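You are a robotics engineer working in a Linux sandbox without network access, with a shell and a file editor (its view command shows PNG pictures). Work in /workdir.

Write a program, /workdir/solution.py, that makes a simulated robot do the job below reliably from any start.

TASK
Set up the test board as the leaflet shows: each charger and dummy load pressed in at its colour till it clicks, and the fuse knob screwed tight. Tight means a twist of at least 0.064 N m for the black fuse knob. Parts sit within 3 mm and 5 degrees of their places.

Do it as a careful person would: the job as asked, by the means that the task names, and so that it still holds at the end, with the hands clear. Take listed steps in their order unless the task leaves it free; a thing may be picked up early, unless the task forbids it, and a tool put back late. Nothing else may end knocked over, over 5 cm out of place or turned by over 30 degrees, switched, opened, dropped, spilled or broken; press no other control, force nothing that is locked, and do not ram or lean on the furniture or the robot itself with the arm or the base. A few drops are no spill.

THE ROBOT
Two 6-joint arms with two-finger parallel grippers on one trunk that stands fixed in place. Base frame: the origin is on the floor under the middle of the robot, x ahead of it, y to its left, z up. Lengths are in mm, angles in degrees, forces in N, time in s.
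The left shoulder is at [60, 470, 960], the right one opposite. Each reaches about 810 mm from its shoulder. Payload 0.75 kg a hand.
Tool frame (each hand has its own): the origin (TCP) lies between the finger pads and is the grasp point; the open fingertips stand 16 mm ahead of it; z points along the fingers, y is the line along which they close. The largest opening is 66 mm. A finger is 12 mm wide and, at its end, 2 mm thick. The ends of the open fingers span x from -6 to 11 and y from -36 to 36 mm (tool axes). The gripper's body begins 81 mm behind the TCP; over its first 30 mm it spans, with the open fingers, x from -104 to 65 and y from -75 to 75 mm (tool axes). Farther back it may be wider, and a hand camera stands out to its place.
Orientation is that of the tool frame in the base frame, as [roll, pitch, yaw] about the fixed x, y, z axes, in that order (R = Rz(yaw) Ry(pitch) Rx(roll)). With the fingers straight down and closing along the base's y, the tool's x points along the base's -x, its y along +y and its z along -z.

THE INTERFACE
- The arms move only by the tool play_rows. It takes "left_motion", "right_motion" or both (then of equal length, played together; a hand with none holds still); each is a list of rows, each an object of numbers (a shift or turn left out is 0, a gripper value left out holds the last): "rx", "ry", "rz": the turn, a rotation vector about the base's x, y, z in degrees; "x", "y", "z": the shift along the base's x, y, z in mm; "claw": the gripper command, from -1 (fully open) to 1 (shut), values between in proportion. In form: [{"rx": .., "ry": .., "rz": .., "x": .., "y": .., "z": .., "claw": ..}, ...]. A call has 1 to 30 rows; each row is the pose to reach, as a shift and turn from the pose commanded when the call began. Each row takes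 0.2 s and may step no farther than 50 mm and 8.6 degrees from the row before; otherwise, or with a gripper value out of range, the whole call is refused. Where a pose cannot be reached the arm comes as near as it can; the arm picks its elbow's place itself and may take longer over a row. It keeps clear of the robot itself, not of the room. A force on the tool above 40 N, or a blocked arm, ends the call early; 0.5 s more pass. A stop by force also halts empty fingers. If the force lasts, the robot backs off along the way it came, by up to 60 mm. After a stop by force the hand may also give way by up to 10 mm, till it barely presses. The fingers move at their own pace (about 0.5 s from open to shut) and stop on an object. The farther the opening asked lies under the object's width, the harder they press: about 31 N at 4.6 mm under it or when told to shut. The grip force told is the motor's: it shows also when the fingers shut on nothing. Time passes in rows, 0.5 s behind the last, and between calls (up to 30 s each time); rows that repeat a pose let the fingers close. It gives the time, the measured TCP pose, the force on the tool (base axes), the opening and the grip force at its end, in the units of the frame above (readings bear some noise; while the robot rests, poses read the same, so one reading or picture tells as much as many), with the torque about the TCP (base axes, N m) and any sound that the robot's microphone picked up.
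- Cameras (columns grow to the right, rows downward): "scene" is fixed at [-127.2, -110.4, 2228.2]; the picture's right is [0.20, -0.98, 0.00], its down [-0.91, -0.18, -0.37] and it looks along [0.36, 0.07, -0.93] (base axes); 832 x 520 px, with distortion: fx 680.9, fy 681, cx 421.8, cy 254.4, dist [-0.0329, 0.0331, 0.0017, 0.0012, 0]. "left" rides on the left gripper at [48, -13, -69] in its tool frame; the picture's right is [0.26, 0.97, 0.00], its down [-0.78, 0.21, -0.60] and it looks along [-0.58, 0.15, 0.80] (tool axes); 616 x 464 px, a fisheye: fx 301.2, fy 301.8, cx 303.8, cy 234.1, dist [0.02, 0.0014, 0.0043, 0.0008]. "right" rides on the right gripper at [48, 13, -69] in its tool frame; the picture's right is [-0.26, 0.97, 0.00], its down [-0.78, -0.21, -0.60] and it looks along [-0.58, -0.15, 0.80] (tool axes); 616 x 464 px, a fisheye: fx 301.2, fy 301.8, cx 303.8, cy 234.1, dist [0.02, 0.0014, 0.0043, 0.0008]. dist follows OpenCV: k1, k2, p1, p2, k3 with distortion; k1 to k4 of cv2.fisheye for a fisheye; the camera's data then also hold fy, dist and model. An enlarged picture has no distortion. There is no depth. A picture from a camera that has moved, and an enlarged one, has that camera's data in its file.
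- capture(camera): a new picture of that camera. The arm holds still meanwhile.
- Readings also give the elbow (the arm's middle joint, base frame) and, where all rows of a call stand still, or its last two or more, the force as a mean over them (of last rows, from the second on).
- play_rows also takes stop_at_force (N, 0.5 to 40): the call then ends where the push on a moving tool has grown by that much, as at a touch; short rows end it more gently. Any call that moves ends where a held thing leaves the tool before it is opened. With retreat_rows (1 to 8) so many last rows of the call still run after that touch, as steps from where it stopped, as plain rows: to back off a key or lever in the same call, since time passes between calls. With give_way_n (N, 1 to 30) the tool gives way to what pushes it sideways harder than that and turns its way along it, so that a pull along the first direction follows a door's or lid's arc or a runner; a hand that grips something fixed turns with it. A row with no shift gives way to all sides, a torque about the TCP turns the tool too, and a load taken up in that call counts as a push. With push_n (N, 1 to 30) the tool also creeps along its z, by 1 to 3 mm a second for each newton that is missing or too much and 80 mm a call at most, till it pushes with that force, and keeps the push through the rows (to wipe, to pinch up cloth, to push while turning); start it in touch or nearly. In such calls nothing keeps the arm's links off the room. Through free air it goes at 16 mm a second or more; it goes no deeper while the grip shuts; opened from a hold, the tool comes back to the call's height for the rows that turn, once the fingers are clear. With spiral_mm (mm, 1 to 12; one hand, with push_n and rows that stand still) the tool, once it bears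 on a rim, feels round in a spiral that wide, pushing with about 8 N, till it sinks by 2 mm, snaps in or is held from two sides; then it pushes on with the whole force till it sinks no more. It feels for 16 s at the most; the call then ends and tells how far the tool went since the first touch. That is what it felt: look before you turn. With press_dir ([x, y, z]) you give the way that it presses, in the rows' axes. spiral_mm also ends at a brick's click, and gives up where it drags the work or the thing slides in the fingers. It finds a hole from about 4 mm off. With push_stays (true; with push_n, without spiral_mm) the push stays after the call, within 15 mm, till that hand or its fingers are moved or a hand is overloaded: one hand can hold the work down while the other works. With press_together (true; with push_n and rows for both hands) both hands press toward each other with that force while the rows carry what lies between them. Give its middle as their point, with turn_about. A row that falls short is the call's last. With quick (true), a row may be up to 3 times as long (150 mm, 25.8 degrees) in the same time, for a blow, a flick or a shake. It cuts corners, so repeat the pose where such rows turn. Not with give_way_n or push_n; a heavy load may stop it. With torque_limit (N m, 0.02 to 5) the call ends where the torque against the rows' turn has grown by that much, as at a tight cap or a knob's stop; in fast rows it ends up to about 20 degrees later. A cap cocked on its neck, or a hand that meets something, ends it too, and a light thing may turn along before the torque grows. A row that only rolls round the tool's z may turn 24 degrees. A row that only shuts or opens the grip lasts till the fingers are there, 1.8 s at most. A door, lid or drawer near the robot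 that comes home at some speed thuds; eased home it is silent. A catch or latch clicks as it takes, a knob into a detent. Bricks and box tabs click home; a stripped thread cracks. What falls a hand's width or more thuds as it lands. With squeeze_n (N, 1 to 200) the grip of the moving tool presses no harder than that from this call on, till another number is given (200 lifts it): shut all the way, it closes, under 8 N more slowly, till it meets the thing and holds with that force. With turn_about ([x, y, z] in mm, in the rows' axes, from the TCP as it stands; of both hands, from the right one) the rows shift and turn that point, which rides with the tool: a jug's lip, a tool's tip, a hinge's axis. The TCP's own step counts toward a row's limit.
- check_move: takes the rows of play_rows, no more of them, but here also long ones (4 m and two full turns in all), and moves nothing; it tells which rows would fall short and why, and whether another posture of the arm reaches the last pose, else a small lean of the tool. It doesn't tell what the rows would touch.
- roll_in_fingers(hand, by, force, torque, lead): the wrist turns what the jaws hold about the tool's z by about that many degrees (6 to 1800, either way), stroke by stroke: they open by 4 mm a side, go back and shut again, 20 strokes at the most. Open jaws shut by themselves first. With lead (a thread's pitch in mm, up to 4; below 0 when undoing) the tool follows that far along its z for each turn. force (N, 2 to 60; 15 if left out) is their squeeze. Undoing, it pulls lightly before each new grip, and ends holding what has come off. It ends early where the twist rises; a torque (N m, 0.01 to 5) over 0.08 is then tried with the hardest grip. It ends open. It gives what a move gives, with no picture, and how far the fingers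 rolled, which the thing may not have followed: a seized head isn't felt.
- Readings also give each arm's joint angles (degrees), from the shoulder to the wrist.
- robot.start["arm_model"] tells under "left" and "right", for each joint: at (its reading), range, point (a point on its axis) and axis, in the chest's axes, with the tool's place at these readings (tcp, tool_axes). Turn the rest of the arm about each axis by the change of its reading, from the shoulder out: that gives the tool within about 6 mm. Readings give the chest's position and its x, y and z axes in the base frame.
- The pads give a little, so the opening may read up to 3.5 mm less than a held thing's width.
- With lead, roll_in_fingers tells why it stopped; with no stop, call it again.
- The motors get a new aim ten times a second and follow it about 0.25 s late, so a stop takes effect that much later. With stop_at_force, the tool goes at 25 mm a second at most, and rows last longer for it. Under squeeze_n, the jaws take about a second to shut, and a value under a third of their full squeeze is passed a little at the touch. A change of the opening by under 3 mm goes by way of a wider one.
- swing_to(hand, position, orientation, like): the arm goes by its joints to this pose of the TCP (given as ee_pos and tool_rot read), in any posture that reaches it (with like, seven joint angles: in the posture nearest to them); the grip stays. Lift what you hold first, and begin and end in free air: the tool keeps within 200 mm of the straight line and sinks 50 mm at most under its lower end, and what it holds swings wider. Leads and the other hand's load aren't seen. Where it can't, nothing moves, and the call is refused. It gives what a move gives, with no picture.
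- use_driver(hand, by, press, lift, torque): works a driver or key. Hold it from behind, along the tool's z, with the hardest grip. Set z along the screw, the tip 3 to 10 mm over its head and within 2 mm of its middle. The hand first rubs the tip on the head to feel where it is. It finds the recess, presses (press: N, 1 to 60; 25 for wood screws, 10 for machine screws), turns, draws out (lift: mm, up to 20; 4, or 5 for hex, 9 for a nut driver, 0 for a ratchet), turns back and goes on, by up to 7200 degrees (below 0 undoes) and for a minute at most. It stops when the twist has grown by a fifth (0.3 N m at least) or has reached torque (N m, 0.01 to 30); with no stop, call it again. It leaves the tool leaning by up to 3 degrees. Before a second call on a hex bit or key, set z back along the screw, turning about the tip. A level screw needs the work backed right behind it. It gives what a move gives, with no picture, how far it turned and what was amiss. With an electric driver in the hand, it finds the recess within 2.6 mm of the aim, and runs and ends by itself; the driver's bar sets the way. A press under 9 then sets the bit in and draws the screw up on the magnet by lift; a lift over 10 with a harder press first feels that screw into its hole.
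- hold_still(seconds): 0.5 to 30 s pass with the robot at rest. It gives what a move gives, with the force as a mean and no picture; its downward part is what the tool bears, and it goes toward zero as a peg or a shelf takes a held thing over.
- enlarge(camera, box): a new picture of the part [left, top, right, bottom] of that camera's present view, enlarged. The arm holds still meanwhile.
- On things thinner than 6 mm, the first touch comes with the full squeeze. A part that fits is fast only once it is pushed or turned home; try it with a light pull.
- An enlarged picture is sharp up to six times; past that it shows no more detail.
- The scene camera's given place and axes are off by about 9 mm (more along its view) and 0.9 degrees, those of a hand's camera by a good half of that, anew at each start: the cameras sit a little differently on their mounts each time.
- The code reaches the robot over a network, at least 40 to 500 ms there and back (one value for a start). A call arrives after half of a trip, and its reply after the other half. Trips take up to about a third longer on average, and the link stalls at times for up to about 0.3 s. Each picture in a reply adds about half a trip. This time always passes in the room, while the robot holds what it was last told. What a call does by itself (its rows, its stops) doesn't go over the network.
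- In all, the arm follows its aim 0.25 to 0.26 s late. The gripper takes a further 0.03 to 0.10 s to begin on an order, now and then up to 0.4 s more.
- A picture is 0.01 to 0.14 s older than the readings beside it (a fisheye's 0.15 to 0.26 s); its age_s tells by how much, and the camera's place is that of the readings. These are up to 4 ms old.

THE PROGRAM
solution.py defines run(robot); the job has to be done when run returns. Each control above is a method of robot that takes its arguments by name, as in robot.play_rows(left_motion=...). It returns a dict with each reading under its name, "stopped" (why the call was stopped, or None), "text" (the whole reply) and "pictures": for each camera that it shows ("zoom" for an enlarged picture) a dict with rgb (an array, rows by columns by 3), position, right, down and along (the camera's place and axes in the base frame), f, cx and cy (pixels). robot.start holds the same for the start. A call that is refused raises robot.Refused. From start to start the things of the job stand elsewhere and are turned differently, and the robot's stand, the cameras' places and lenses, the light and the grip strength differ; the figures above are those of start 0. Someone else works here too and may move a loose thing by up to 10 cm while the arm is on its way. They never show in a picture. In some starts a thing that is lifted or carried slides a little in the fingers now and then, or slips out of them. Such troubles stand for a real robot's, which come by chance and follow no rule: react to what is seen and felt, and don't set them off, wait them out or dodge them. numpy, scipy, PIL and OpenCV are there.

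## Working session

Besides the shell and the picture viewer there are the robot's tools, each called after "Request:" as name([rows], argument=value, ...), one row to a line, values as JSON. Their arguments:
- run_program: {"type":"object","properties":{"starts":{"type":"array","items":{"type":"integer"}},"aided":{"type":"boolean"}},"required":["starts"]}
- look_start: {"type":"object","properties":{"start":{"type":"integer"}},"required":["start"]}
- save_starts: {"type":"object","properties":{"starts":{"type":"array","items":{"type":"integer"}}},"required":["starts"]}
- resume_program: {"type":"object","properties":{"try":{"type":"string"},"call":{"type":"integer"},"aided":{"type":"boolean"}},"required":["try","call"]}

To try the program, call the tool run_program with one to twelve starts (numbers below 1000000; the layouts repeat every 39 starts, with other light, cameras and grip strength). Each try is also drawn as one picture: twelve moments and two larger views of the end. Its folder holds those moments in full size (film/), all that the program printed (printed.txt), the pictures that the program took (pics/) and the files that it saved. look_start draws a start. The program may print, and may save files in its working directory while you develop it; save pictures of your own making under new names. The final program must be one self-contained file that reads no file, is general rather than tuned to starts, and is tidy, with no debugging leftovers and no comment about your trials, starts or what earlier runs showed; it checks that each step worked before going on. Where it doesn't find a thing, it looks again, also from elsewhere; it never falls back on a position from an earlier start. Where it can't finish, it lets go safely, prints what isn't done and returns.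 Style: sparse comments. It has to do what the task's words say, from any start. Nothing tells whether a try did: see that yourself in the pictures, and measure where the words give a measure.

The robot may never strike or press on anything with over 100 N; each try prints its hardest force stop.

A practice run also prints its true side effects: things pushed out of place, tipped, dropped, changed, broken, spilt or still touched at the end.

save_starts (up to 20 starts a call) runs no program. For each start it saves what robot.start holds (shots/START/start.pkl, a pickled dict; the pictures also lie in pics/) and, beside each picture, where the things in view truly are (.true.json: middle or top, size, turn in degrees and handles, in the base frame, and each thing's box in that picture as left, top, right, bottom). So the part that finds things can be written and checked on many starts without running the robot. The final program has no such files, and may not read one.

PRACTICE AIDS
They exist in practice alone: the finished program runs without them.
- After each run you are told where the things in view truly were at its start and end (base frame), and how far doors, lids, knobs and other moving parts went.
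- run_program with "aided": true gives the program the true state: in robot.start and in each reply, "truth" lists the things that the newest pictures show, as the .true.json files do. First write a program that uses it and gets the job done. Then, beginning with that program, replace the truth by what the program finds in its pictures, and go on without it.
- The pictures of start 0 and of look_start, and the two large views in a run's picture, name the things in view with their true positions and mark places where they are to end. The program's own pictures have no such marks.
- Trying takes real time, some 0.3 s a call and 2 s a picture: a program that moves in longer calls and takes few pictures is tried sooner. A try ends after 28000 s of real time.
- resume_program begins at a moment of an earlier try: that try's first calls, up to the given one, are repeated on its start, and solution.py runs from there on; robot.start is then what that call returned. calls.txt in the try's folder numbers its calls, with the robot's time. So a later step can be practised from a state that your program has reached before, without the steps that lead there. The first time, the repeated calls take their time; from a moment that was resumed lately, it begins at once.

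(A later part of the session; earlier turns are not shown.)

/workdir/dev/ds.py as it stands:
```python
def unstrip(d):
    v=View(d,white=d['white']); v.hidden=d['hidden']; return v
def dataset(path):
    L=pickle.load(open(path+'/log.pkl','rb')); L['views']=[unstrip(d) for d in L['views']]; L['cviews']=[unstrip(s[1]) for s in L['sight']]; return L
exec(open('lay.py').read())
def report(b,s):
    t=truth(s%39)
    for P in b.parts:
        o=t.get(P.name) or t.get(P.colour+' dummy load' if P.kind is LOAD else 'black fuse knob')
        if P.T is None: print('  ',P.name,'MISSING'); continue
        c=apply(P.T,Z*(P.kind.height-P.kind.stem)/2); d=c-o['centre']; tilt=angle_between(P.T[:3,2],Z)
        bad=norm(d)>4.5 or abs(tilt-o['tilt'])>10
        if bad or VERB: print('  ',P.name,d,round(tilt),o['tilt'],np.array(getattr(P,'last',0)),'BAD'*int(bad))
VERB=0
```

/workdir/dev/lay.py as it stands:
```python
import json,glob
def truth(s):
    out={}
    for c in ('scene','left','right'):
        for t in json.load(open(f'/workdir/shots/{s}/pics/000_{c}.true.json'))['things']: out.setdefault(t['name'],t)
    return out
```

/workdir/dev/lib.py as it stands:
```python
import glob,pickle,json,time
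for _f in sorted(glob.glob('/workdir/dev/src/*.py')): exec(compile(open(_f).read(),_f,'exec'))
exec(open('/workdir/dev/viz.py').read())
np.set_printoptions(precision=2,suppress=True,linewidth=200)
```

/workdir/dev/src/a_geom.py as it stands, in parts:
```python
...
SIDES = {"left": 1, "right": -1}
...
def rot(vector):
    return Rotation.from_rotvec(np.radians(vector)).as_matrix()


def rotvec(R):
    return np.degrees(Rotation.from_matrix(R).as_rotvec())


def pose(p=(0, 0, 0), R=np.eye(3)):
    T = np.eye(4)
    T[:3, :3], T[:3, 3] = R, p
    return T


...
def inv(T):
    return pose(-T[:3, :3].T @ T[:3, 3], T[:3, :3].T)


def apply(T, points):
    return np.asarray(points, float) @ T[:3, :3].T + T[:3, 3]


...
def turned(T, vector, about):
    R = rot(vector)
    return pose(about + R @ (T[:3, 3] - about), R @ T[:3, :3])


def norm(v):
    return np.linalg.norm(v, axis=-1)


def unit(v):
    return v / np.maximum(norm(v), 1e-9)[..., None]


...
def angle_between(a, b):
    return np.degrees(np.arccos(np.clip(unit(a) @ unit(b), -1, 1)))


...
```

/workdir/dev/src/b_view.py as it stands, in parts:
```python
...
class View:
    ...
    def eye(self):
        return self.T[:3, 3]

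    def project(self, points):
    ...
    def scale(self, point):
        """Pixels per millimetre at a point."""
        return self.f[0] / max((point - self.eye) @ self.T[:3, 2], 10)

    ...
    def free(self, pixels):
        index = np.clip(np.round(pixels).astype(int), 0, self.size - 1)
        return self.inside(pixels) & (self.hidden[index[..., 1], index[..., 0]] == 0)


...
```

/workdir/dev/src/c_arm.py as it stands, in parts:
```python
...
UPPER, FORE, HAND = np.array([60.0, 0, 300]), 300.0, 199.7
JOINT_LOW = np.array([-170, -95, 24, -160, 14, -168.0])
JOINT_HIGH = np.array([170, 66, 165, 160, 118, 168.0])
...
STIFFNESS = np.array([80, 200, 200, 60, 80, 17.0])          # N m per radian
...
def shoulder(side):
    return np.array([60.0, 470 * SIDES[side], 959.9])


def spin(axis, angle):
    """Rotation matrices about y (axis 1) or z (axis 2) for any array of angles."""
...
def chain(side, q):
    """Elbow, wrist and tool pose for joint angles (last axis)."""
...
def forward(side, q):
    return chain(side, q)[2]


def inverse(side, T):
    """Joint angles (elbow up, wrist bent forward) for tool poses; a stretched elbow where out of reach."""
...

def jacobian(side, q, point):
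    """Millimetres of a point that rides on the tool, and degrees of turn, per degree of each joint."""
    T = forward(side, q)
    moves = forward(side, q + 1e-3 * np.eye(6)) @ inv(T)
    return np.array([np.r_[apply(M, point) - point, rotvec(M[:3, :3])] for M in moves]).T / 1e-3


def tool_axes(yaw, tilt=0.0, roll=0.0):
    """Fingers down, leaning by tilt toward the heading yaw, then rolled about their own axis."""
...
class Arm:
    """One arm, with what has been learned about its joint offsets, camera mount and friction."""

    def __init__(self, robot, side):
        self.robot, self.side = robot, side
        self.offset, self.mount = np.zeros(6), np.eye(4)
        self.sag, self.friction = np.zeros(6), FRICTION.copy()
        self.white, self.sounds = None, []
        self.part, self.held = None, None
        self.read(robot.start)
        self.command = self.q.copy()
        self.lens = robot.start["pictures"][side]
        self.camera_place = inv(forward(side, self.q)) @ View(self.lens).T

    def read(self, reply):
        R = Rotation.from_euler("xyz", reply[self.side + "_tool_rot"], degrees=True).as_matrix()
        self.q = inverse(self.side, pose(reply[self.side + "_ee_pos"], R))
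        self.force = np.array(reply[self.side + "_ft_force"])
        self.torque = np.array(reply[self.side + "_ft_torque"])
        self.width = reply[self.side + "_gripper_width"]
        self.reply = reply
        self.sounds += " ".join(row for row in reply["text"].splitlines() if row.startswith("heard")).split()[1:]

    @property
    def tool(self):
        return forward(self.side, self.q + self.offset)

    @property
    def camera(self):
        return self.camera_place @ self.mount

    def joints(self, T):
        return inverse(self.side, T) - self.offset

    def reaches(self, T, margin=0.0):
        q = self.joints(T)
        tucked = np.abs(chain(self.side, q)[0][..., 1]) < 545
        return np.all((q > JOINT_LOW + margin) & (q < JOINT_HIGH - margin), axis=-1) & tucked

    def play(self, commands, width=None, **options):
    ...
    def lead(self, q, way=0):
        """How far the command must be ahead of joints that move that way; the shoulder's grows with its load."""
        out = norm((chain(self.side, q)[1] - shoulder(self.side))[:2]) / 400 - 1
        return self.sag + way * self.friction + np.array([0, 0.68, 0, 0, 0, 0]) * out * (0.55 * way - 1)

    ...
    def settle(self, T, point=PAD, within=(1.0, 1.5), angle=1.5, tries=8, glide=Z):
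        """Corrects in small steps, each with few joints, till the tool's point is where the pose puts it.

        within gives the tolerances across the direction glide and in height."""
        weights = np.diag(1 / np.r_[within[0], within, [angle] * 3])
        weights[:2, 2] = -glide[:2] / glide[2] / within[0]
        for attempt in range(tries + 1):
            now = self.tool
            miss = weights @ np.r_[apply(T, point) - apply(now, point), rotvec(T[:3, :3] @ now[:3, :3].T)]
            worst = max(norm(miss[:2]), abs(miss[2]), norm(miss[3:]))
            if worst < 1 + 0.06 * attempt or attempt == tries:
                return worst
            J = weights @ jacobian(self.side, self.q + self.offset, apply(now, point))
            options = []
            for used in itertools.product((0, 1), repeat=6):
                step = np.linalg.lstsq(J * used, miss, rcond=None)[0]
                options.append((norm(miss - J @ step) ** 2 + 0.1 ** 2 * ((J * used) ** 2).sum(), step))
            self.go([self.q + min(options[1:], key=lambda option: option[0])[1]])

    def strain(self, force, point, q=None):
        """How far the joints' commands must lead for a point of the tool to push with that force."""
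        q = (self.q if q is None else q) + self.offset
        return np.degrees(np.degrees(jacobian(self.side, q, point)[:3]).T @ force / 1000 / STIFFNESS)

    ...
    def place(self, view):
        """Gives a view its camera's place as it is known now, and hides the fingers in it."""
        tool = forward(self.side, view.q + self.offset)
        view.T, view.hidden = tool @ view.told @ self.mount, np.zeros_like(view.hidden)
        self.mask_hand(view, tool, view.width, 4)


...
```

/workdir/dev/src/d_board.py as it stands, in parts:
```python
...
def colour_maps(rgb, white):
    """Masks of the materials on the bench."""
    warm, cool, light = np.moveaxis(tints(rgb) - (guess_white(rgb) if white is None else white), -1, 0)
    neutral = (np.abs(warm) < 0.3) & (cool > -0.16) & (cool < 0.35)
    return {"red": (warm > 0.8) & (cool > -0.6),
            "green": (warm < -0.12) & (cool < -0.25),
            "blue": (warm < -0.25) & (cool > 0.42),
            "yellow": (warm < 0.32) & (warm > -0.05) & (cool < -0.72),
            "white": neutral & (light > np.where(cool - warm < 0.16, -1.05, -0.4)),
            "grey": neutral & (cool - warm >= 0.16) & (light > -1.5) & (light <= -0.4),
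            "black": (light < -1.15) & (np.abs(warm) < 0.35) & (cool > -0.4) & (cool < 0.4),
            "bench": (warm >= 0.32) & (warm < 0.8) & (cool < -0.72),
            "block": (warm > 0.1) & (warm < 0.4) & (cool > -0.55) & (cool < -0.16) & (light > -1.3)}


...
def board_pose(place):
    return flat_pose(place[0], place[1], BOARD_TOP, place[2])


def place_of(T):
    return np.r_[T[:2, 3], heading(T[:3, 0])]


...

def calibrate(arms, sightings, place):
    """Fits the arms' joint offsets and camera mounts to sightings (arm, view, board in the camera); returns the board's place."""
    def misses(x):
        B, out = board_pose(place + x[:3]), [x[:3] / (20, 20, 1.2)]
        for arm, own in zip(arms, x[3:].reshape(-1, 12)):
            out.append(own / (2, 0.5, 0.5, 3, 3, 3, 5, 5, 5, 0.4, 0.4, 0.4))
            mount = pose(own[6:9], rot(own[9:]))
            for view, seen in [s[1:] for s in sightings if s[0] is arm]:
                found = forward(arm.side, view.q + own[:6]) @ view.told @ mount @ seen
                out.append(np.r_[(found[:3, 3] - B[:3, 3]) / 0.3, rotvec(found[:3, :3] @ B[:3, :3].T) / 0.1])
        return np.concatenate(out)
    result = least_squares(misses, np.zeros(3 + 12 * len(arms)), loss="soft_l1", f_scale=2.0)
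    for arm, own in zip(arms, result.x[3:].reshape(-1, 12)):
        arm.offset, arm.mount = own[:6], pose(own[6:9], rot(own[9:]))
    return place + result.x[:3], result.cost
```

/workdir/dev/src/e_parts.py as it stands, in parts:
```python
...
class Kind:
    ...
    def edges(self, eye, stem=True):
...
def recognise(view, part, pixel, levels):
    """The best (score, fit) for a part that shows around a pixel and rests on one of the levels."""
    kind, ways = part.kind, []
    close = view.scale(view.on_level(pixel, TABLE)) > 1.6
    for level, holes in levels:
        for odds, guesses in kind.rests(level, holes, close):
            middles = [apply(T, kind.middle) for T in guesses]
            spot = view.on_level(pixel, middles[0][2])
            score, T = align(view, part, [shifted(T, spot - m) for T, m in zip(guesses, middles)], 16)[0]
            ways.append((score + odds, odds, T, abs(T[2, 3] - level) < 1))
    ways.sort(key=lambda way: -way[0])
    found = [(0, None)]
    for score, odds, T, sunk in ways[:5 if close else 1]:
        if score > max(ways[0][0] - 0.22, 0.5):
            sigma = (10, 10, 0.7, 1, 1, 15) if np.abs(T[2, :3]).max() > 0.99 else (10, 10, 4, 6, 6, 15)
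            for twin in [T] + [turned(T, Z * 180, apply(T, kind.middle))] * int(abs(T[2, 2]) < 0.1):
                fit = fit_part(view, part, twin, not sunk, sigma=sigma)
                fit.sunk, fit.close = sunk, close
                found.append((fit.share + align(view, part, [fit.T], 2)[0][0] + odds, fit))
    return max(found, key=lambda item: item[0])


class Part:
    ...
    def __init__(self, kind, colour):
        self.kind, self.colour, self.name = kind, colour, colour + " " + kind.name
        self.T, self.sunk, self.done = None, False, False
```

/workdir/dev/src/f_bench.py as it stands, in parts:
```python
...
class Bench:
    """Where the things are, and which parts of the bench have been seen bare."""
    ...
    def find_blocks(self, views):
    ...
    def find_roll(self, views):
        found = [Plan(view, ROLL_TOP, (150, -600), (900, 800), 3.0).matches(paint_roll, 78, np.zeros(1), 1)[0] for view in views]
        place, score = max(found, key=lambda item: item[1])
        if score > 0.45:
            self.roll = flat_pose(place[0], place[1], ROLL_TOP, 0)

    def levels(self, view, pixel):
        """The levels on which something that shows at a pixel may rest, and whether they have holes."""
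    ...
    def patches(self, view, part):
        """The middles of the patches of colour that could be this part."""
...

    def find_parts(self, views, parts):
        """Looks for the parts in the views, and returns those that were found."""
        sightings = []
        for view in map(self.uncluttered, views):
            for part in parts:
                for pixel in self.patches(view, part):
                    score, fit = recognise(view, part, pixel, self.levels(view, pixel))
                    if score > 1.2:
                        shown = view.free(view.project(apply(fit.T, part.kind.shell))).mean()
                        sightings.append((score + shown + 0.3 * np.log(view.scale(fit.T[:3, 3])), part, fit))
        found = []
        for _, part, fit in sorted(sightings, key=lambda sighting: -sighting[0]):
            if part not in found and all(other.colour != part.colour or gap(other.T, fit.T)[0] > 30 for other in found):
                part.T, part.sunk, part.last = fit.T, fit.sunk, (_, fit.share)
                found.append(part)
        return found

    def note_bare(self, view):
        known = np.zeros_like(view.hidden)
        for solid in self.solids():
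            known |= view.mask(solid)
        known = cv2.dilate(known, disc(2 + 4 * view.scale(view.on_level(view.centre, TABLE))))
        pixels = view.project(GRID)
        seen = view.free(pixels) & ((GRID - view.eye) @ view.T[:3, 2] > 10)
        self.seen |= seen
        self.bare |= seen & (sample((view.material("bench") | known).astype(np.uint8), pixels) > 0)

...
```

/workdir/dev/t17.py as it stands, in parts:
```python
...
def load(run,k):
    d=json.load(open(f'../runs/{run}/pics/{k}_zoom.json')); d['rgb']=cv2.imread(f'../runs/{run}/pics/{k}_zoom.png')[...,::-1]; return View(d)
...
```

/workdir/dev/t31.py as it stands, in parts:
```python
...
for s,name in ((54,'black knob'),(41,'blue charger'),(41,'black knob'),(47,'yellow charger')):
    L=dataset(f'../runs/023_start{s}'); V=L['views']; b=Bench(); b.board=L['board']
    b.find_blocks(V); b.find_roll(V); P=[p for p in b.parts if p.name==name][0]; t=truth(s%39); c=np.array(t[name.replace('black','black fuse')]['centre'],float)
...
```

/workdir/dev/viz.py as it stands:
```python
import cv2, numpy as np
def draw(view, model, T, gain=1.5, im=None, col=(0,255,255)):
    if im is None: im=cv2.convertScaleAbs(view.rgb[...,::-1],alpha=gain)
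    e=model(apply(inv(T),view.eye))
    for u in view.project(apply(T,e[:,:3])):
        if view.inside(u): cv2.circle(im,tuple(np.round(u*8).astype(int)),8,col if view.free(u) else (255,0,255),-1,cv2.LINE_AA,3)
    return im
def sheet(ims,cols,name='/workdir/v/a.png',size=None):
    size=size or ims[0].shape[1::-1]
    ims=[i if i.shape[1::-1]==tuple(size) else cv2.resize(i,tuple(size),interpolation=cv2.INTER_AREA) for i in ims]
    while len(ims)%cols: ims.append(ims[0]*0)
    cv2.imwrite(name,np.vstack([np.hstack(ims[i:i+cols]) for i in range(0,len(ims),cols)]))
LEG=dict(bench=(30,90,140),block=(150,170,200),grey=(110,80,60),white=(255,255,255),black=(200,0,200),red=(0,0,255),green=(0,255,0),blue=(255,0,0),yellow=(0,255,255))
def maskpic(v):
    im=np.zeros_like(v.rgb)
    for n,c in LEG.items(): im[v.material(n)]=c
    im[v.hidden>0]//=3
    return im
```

View /workdir/v/a.png

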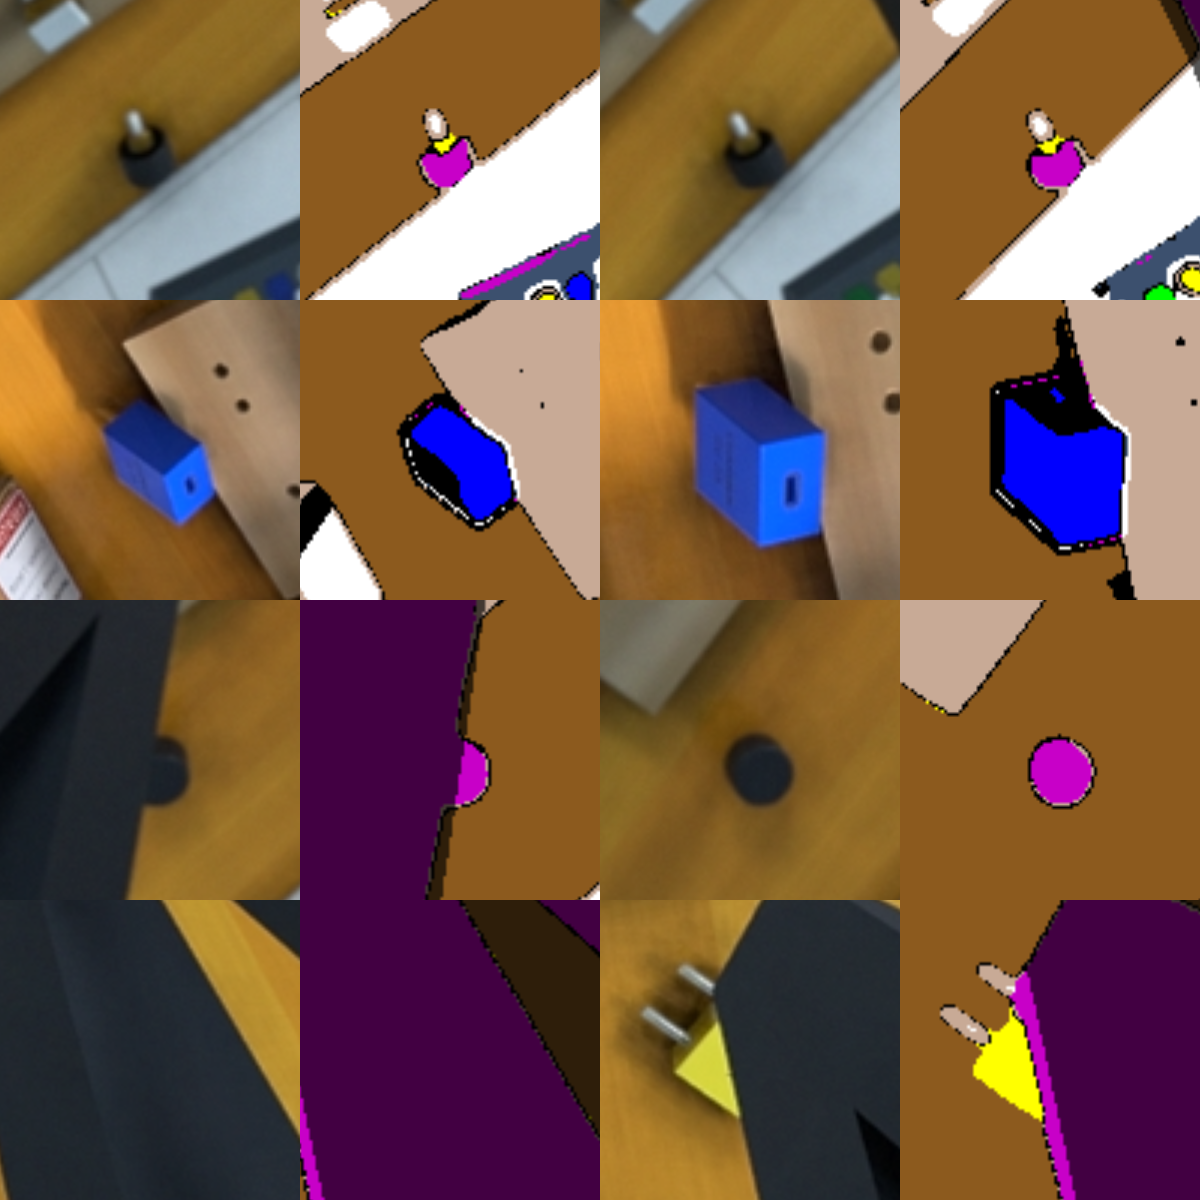

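```bash
cd /workdir/dev; cat > t32.py <<'E'
exec(open('lib.py').read()); exec(open('ds.py').read())
for s in (0,15,19,30,35):
    st=pickle.load(open(f'../shots/{s}/start.pkl','rb')); print(s,[st[k] for k in st if k.startswith('chest')], st['arm_model']['left']['joints'][0]['point'] if 'joints' in st['arm_model']['left'] else '')
def model(side,q,told,own,extra,kind):
    q=q+own[:6]; e,w,T=chain(side,q); sh=shoulder(side); pre=np.eye(4)
    if 'base' in kind: pre=turned(np.eye(4),np.r_[extra[:2],0],sh)
    if 'flex' in kind:
        r=lambda p:norm((p-sh)[:2]); c=T[:3,3]-T[:3,2]*110; ax=T[:3,:3]@spin(2,-q[5])@Y; fa=unit(w-e)
        tq=np.cross(c-w,-Z)/90
        q=q+np.array([0,extra[2]*(r(w)/400-1),extra[3]*((r(w)-r(e)*np.sign(q[1]+11))/300-1),extra[4]*tq@fa,extra[5]*tq@ax,0])
    if 'gain' in kind: q=q+extra[6:12]*(q-(0,20,80,0,60,0))/60
    return pre@forward(side,q)@told@pose(own[6:9],rot(own[9:]))
for d in sorted(glob.glob('../runs/02[23]_start*/log.pkl')):
    L=dataset(d[:-8]); place=place_of(L['board']); out=[]; s=int(d.split('start')[1][:-8]); b=truth(s%39)['test board']
    for kind in ('','base','flex','gain','base flex','f'):
        def miss(x):
            B=board_pose(place+x[:3]); o=[x[:3]/(20,20,1.2)]
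            for side,own in zip(SIDES,x[3:].reshape(2,24)):
                o+=[own[:12]/(2,.5,.5,3,3,3,5,5,5,.4,.4,.4),own[12:]/1.]
                for sd,_,q,told,seen in L['sight']:
                    if sd==side:
                        if kind=='f': seen=pose(seen[:3,3]*(1,1,1+own[12]/100),seen[:3,:3])
                        F=model(side,q,told,own[:12],own[12:],kind)@seen; o.append(np.r_[(F[:3,3]-B[:3,3])/.3,rotvec(F[:3,:3]@B[:3,:3].T)/.1])
            return np.concatenate(o)
        r=least_squares(miss,np.zeros(51),loss='soft_l1',f_scale=2.,max_nfev=25); out.append(f"{kind}:{r.cost:.0f}")
        if kind=='base': ex=r.x[[15,16,39,40]]; pl=place+r.x[:3]-(*b['centre'][:2],b['yaw'])
    print(d[8:19],*out,ex,pl,place-(*b['centre'][:2],b['yaw']))
E
python3 t32.py
```

```text
0 [[-0.0, 0.1, 959.9], [[1.0, 0.0, 0.0], [0.0, 1.0, 0.0], [0.0, 0.0, 1.0]]] 
15 [[0.1, -0.1, 959.8], [[1.0, -0.0002, 0.0], [0.0002, 1.0, 0.0], [0.0, 0.0, 1.0]]] 
19 [[-0.1, -0.0, 960.0], [[1.0, 0.0, 0.0], [0.0, 1.0, 0.0], [0.0, 0.0, 1.0]]] 
30 [[0.0, 0.1, 960.0], [[1.0, -0.0002, 0.0], [0.0002, 1.0, 0.0], [0.0, 0.0, 1.0]]] 
35 [[-0.0, -0.1, 960.1], [[1.0, 0.0, 0.0], [0.0, 1.0, 0.0], [0.0, 0.0, 1.0]]] 
022_start41 :18 base:11 flex:15 gain:11 base flex:9 f:18 [ 0.18 -0.33 -0.49  0.05] [ 2.56 -1.99  0.47] [ 3.81 -2.41  0.41]
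022_start43 :22 base:20 flex:16 gain:14 base flex:17 f:21 [ 0.05  0.21  0.17 -0.16] [ 1.19 -7.87 -0.86] [ 1.05 -7.98 -0.84]
022_start44 :13 base:7 flex:9 gain:7 base flex:6 f:13 [ 0.04  0.37 -0.18 -0.02] [ 2.09 -3.51 -0.2 ] [ 2.02 -3.43 -0.03]
023_start41 :14 base:8 flex:10 gain:7 base flex:7 f:13 [ 0.35 -0.28 -0.4   0.13] [ 2.9  -1.55  0.58] [ 4.77 -1.82  0.49]
023_start47 :23 base:15 flex:19 gain:13 base flex:13 f:23 [-0.49 -0.12  0.3   0.22] [ 3.31 -2.05  0.03] [ 1.67 -2.52 -0.01]
023_start54 :56 base:26 flex:39 gain:30 base flex:19 f:52 [ 0.05  0.57 -0.    0.99] [-5.77  3.27  0.32] [-7.24  4.19  0.12]
023_start58 :89 base:19 flex:69 gain:62 base flex:17 f:89 [-0.19 -0.64 -0.48 -1.04] [-3.71 -7.37 -0.25] [-1.85 -6.18  0.24]
023_start74 :28 base:17 flex:17 gain:19 base flex:14 f:28 [-0.22  0.08 -0.16 -0.35] [-6.63  1.04  0.03] [-6.92  1.22  0.2 ]
```

```bash
cd /workdir/dev
python3 - <<'E'
s=open('src/c_arm.py').read()
s=s.replace("self.offset, self.mount = np.zeros(6), np.eye(4)","self.offset, self.mount, self.stand = np.zeros(6), np.eye(4), np.eye(4)")
s=s.replace('''    @property
    def tool(self):
        return forward(self.side, self.q + self.offset)
''','''    def tool_at(self, q):
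        return self.stand @ forward(self.side, q + self.offset)

    @property
    def tool(self):
        return self.tool_at(self.q)
''')
s=s.replace("return inverse(self.side, T) - self.offset","return inverse(self.side, inv(self.stand) @ T) - self.offset")
s=s.replace("tool = forward(self.side, view.q + self.offset)","tool = self.tool_at(view.q)")
s=s.replace('''def jacobian(side, q, point):
    """Millimetres of a point that rides on the tool, and degrees of turn, per degree of each joint."""
    T = forward(side, q)
    moves = forward(side, q + 1e-3 * np.eye(6)) @ inv(T)
    return np.array([np.r_[apply(M, point) - point, rotvec(M[:3, :3])] for M in moves]).T / 1e-3


''','')
s=s.replace('''    def reaches(self''','''    def jacobian(self, q, point):
        """Millimetres of a point that rides on the tool, and degrees of turn, per degree of each joint."""
        moves = self.tool_at(q + 1e-3 * np.eye(6)) @ inv(self.tool_at(q))
        return np.array([np.r_[apply(M, point) - point, rotvec(M[:3, :3])] for M in moves]).T / 1e-3

    def reaches(self''')
s=s.replace("jacobian(self.side, self.q + self.offset, apply(now, point))","self.jacobian(self.q, apply(now, point))")
s=s.replace('''        q = (self.q if q is None else q) + self.offset
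        return np.degrees(np.degrees(jacobian(self.side, q, point)[:3]).T @ force / 1000 / STIFFNESS)''','''        slopes = self.jacobian(self.q if q is None else q, point)[:3]
        return np.degrees(np.degrees(slopes).T @ force / 1000 / STIFFNESS)''')
s=s.replace("its joint offsets, camera mount and friction","its base, joint offsets, camera mount and friction")
s=s.replace('''    def reaches(self, T, margin=0.0):
        q = self.joints(T)
        tucked = np.abs(chain(self.side, q)[0][..., 1]) < 545
        return np.all((q > JOINT_LOW + margin) & (q < JOINT_HIGH - margin), axis=-1) & tucked
''','''    def slack(self, T):
        """How many degrees the joints keep from their limits at tool poses; the elbow must not stick out sideways."""
        q = self.joints(T)
        elbow = SIDES[self.side] * norm(UPPER) * np.sin(np.radians(q[..., 1] + 11.3)) * np.sin(np.radians(q[..., 0]))
        return np.minimum(np.minimum(q - JOINT_LOW, JOINT_HIGH - q).min(-1), (90 - elbow) / 3)
''')
open('src/c_arm.py','w').write(s)

s=open('src/d_board.py').read()
s=s.replace('''"blue": (warm < -0.25) & (cool > 0.42),''','''"blue": (warm < 0.15) & (cool > 0.3) & (cool - warm > 0.55),''')
a=s.index('def calibrate(')
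s=s[:a]+'''def calibrate(arms, sightings, place):
    """Fits the arms' errors to sightings (view, board in the camera's frame); returns the board's place."""
    def misses(x):
        B, out = board_pose(place + x[:3]), [x[:3] / (20, 20, 1.2)]
        for arm, own in zip(arms, x[3:].reshape(-1, 14)):
            out.append(own / (2, 0.5, 0.5, 3, 3, 3, 5, 5, 5, 0.4, 0.4, 0.4, 0.6, 0.6))
            arm.offset, arm.mount = own[:6], pose(own[6:9], rot(own[9:12]))
            arm.stand = turned(np.eye(4), np.r_[own[12:], 0], shoulder(arm.side))
        for view, seen in sightings:
            found = view.arm.tool_at(view.q) @ view.told @ view.arm.mount @ seen
            out.append(np.r_[(found[:3, 3] - B[:3, 3]) / 0.3, rotvec(found[:3, :3] @ B[:3, :3].T) / 0.1])
        return np.concatenate(out)
    best = least_squares(misses, np.zeros(3 + 14 * len(arms)), loss="soft_l1", f_scale=2.0).x
    misses(best)
    return place + best[:3]
'''
open('src/d_board.py','w').write(s)

s=open('src/e_parts.py').read()
s=s.replace("max(ways[0][0] - 0.22, 0.5)","max(ways[0][0] - 0.22, 0.3)")
s=s.replace("                fit.sunk, fit.close = sunk, close\n","                fit.sunk = sunk\n")
s=s.replace("self.T, self.sunk, self.done = None, False, False","self.T, self.sunk, self.sure, self.done = None, False, False, False")
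open('src/e_parts.py','w').write(s)

s=open('src/f_bench.py').read()
a=s.index('    def find_parts('); b=s.index('    def note_bare(')
s=s[:a]+'''    def leads(self, views, parts):
        """What could be the parts in the views, as (score, part, fit), the likeliest first."""
        found = []
        for view in map(self.uncluttered, views):
            for part in parts:
                for pixel in self.patches(view, part):
                    score, fit = recognise(view, part, pixel, self.levels(view, pixel))
                    if score > 0.7:
                        shown = view.free(view.project(apply(fit.T, part.kind.shell))).mean()
                        found.append((score - 1 + shown, part, fit))
        return sorted(found, key=lambda lead: -lead[0])

'''+s[b:]
open('src/f_bench.py','w').write(s)
E
cat > t33.py <<'E'
exec(open('lib.py').read()); exec(open('ds.py').read())
ims=[]
for s in (54,41,74,47,58):
    L=dataset(f'../runs/023_start{s}'); V=L['views']; b=Bench(); b.board=L['board']; t=truth(s%39)
    b.find_blocks(V); b.find_roll(V)
    for name,d in L['close']:
        v=unstrip(d); P=[p for p in b.parts if p.name==name][0]; t0=time.time(); ls=b.leads([v],[P]); o=t[name.replace('black','black fuse').replace('load','dummy load')]
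        if not ls: print(s,name,'none'); ims.append(maskpic(v)); continue
        sc,_,f=ls[0]; c=apply(f.T,Z*(P.kind.height-P.kind.stem)/2)
        print(s,name,round(sc,2),round(f.share,2),c-o['centre'],round(angle_between(f.T[:3,2],Z)),o['tilt'],round(v.scale(c),1),round(time.time()-t0,1))
        ims.append(draw(v,lambda e:P.kind.edges(e,not f.sunk),f.T,1.3))
sheet(ims,7,size=(240,240))
E
python3 t33.py
```

```text
54 white load 1.89 0.99 [-4.26  5.08  0.66] 0 0 5.3 1.4
54 red charger 1.68 0.82 [-7.47  3.61 -1.78] 89 90 3.8 1.4
54 blue charger 1.78 0.93 [-7.5   2.69  1.43] 90 90 5.0 1.3
54 yellow charger 1.87 0.98 [-7.78  2.18  0.61] 90 90 4.2 1.4
54 white charger 1.75 0.9 [-9.03  1.98 -0.15] 90 90 4.6 1.2
41 white load 1.99 1.0 [ 4.64 -2.48 -0.49] 0 0 4.0 1.0
41 white charger 1.87 0.88 [3.59 0.44 0.64] 0 0 3.7 0.7
41 yellow charger 1.9 0.96 [ 3.77 -0.5   0.41] 89 90 4.0 1.2
74 white load 1.98 1.0 [-4.53  1.32 -1.09] 1 0 4.0 1.0
74 black knob 1.88 1.0 [-4.71  1.54 -0.51] 0 0 4.5 1.0
74 blue charger 1.56 0.86 [-7.01 -0.61  0.96] 0 0 4.9 1.5
74 white charger 1.8 0.88 [-6.08 -0.73  1.41] 89 90 3.9 1.1
47 white load 1.98 1.0 [ 1.12 -1.7  -0.26] 1 0 3.9 1.2
47 black knob 1.83 0.93 [ 2.32 -1.2  -0.53] 1 0 4.1 0.9
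47 red charger 1.89 0.95 [ 3.31 -4.01  0.82] 89 90 3.9 1.0
47 blue charger 1.78 0.95 [ 3.82 -4.26  1.14] 89 90 4.5 1.5
47 white charger 1.84 0.88 [ 3.85 -3.44  0.58] 0 0 4.2 0.7
58 white load 1.97 1.0 [-4.85 -8.09 -1.51] 1 0 4.0 1.1
58 black knob 1.79 0.93 [-5.33 -8.23 -0.54] 0 0 4.7 1.2
58 blue charger 1.77 0.92 [ 0.23 -7.39 -0.66] 90 90 5.3 1.6
58 green charger 1.68 0.78 [-2.09 -4.14 -1.1 ] 90 90 4.0 1.2
58 red charger 1.85 0.92 [-0.52 -5.72 -0.83] 89 90 3.8 0.8
58 white charger 1.76 0.79 [ 1.24 -4.11 -0.98] 0 0 4.3 0.7
```

View /workdir/v/a.png

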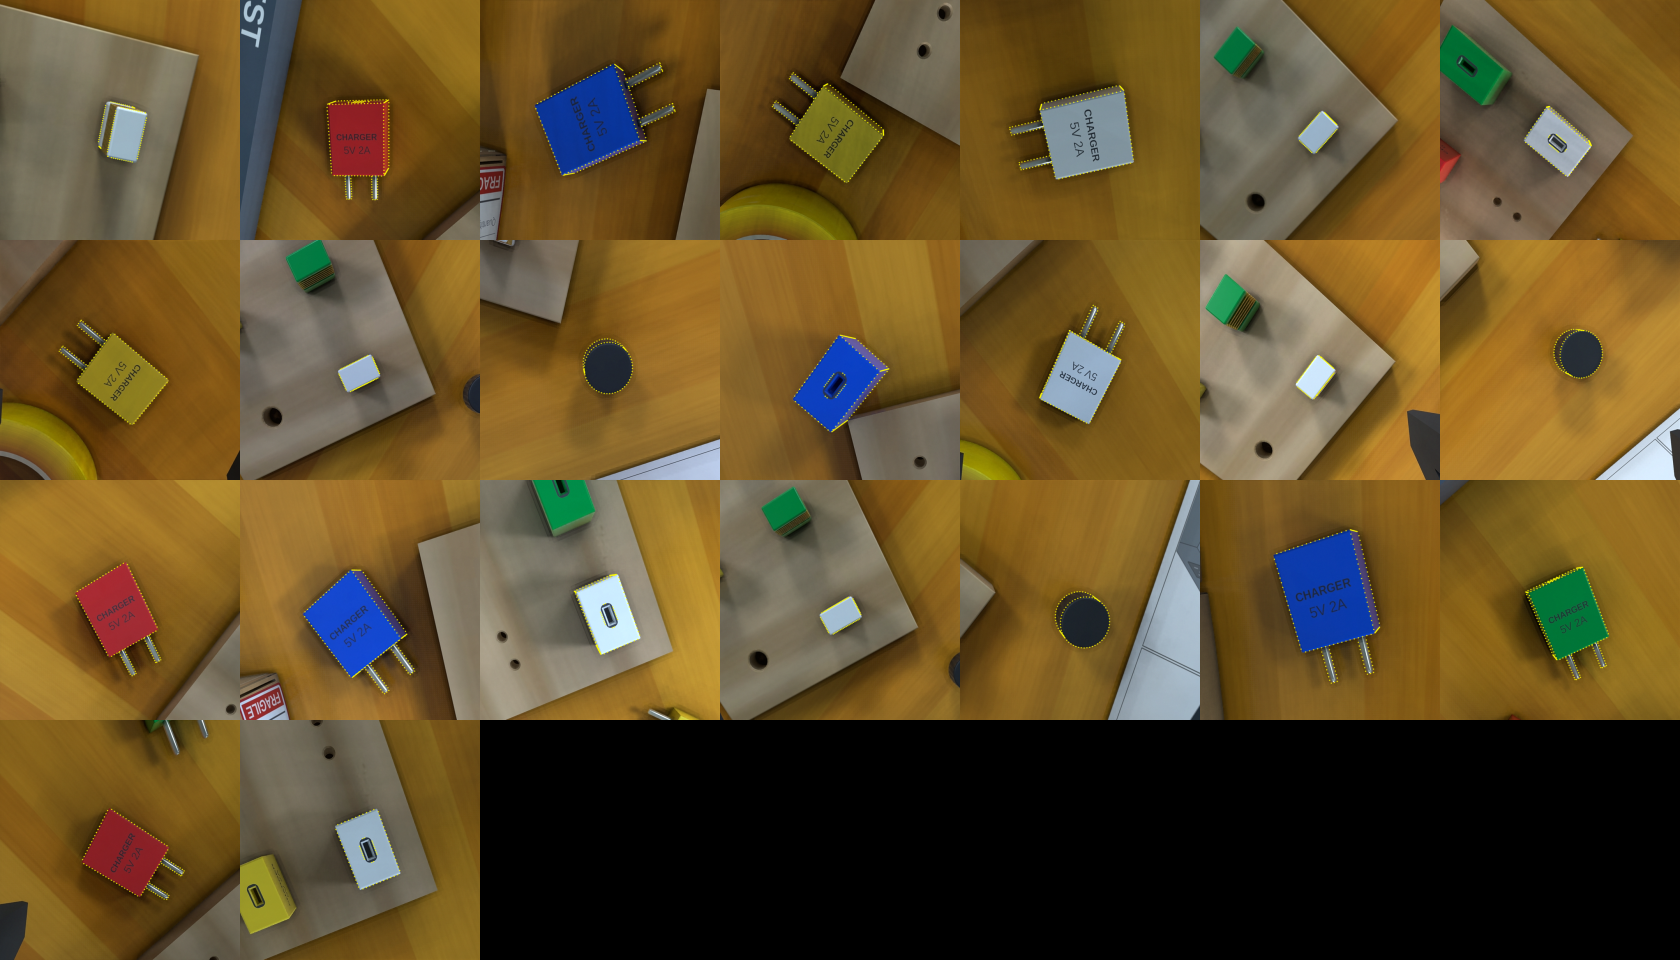

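```bash
cd /workdir/dev; grep -l squeeze_n e*.py; cat $(grep -l "squeeze_n=12" e*.py | sort -V | tail -1) | cut -c1-260; cat x_res.py; grep -h -o "stopped in row[^\"]*" -r ../runs/*/printed.txt | sed 's/row [0-9]*/row N/' | sort | uniq -c | cut -c1-220
```

```text
e11.py
def resumed(robot,side,offset,mount):
    robot.start.setdefault('pictures',{})
    robot.start['pictures'][side]=robot.capture(camera=side)['pictures'][side]
    a=Arm(robot,side); a.offset=np.array(offset); a.mount=np.array(mount); return a
def run(robot):
    a=resumed(robot,'right',[2.379, 0.017, -0.19, -3.98, -2.73, -1.755],[[1.0, 0.0021, -0.001, 4.8868], [-0.0021, 1.0, -0.0026, 5.0864], [0.001, 0.0026, 1.0, 5.3128], [0.0, 0.0, 0.0, 1.0]])
    def tr():
        return [(o['centre'],o['yaw'],o['foot_top_z']) for o in robot.capture(camera='right')['truth'] if 'knob' in o['name']]
    A=a.tool; a.anchor(); a.move(shifted(A,Z*30)); q=a.joints(shifted(A,Z*30)); q[5]=-45; goq(a,q); A=shifted(a.tool,A[:3,3]-a.tool[:3,3]); a.move(A,5); a.settle(A)
    print('=====',a.tool[:3,3],a.q,tr())
    base=a.command.copy(); e6=np.eye(6)[5]
    for k in range(14):
        a.play([base]*6,0,squeeze_n=12); w=a.width; g=a.reply['right_grip_force']
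        a.play([base+e6*t for t in (7,14,21,28,35,42,49,56,63,70,77,84,90,90)]); 
        print(k,w,g,'lag',a.command-a.q,a.torque,a.force,a.reply['stopped'],a.sounds,a.tool[:3,3],tr()); a.sounds=[]
        a.play([a.command]*4,34); a.play([base]*2)
def resumed(robot,side,offset):
    robot.start.setdefault('pictures',{})
    robot.start['pictures'][side]=dict(rgb=np.zeros((4,4,3),np.uint8),f=1,cx=1,cy=1,position=[0,0,0],right=[1,0,0],down=[0,1,0],along=[0,0,1])
    a=Arm(robot,side); a.offset=np.array(offset); return a
TIP=np.array([5.,0,16.5])
def tip_pose(p,yaw,tilt,roll):
    R=tool_axes(yaw,tilt,roll); return pose(p-R@TIP,R)
      1 stopped in row N (left hand): the arm was blocked (upper arm on something outside); the commanded pose is now the measured one
      1 stopped in row N (left hand): the force on the tool passed its limit at 47 N (the readings are from after the stop); the commanded pose is now the measured one
      3 stopped in row N (right hand): the arm was blocked (hand on something outside); the commanded pose is now the measured one
```

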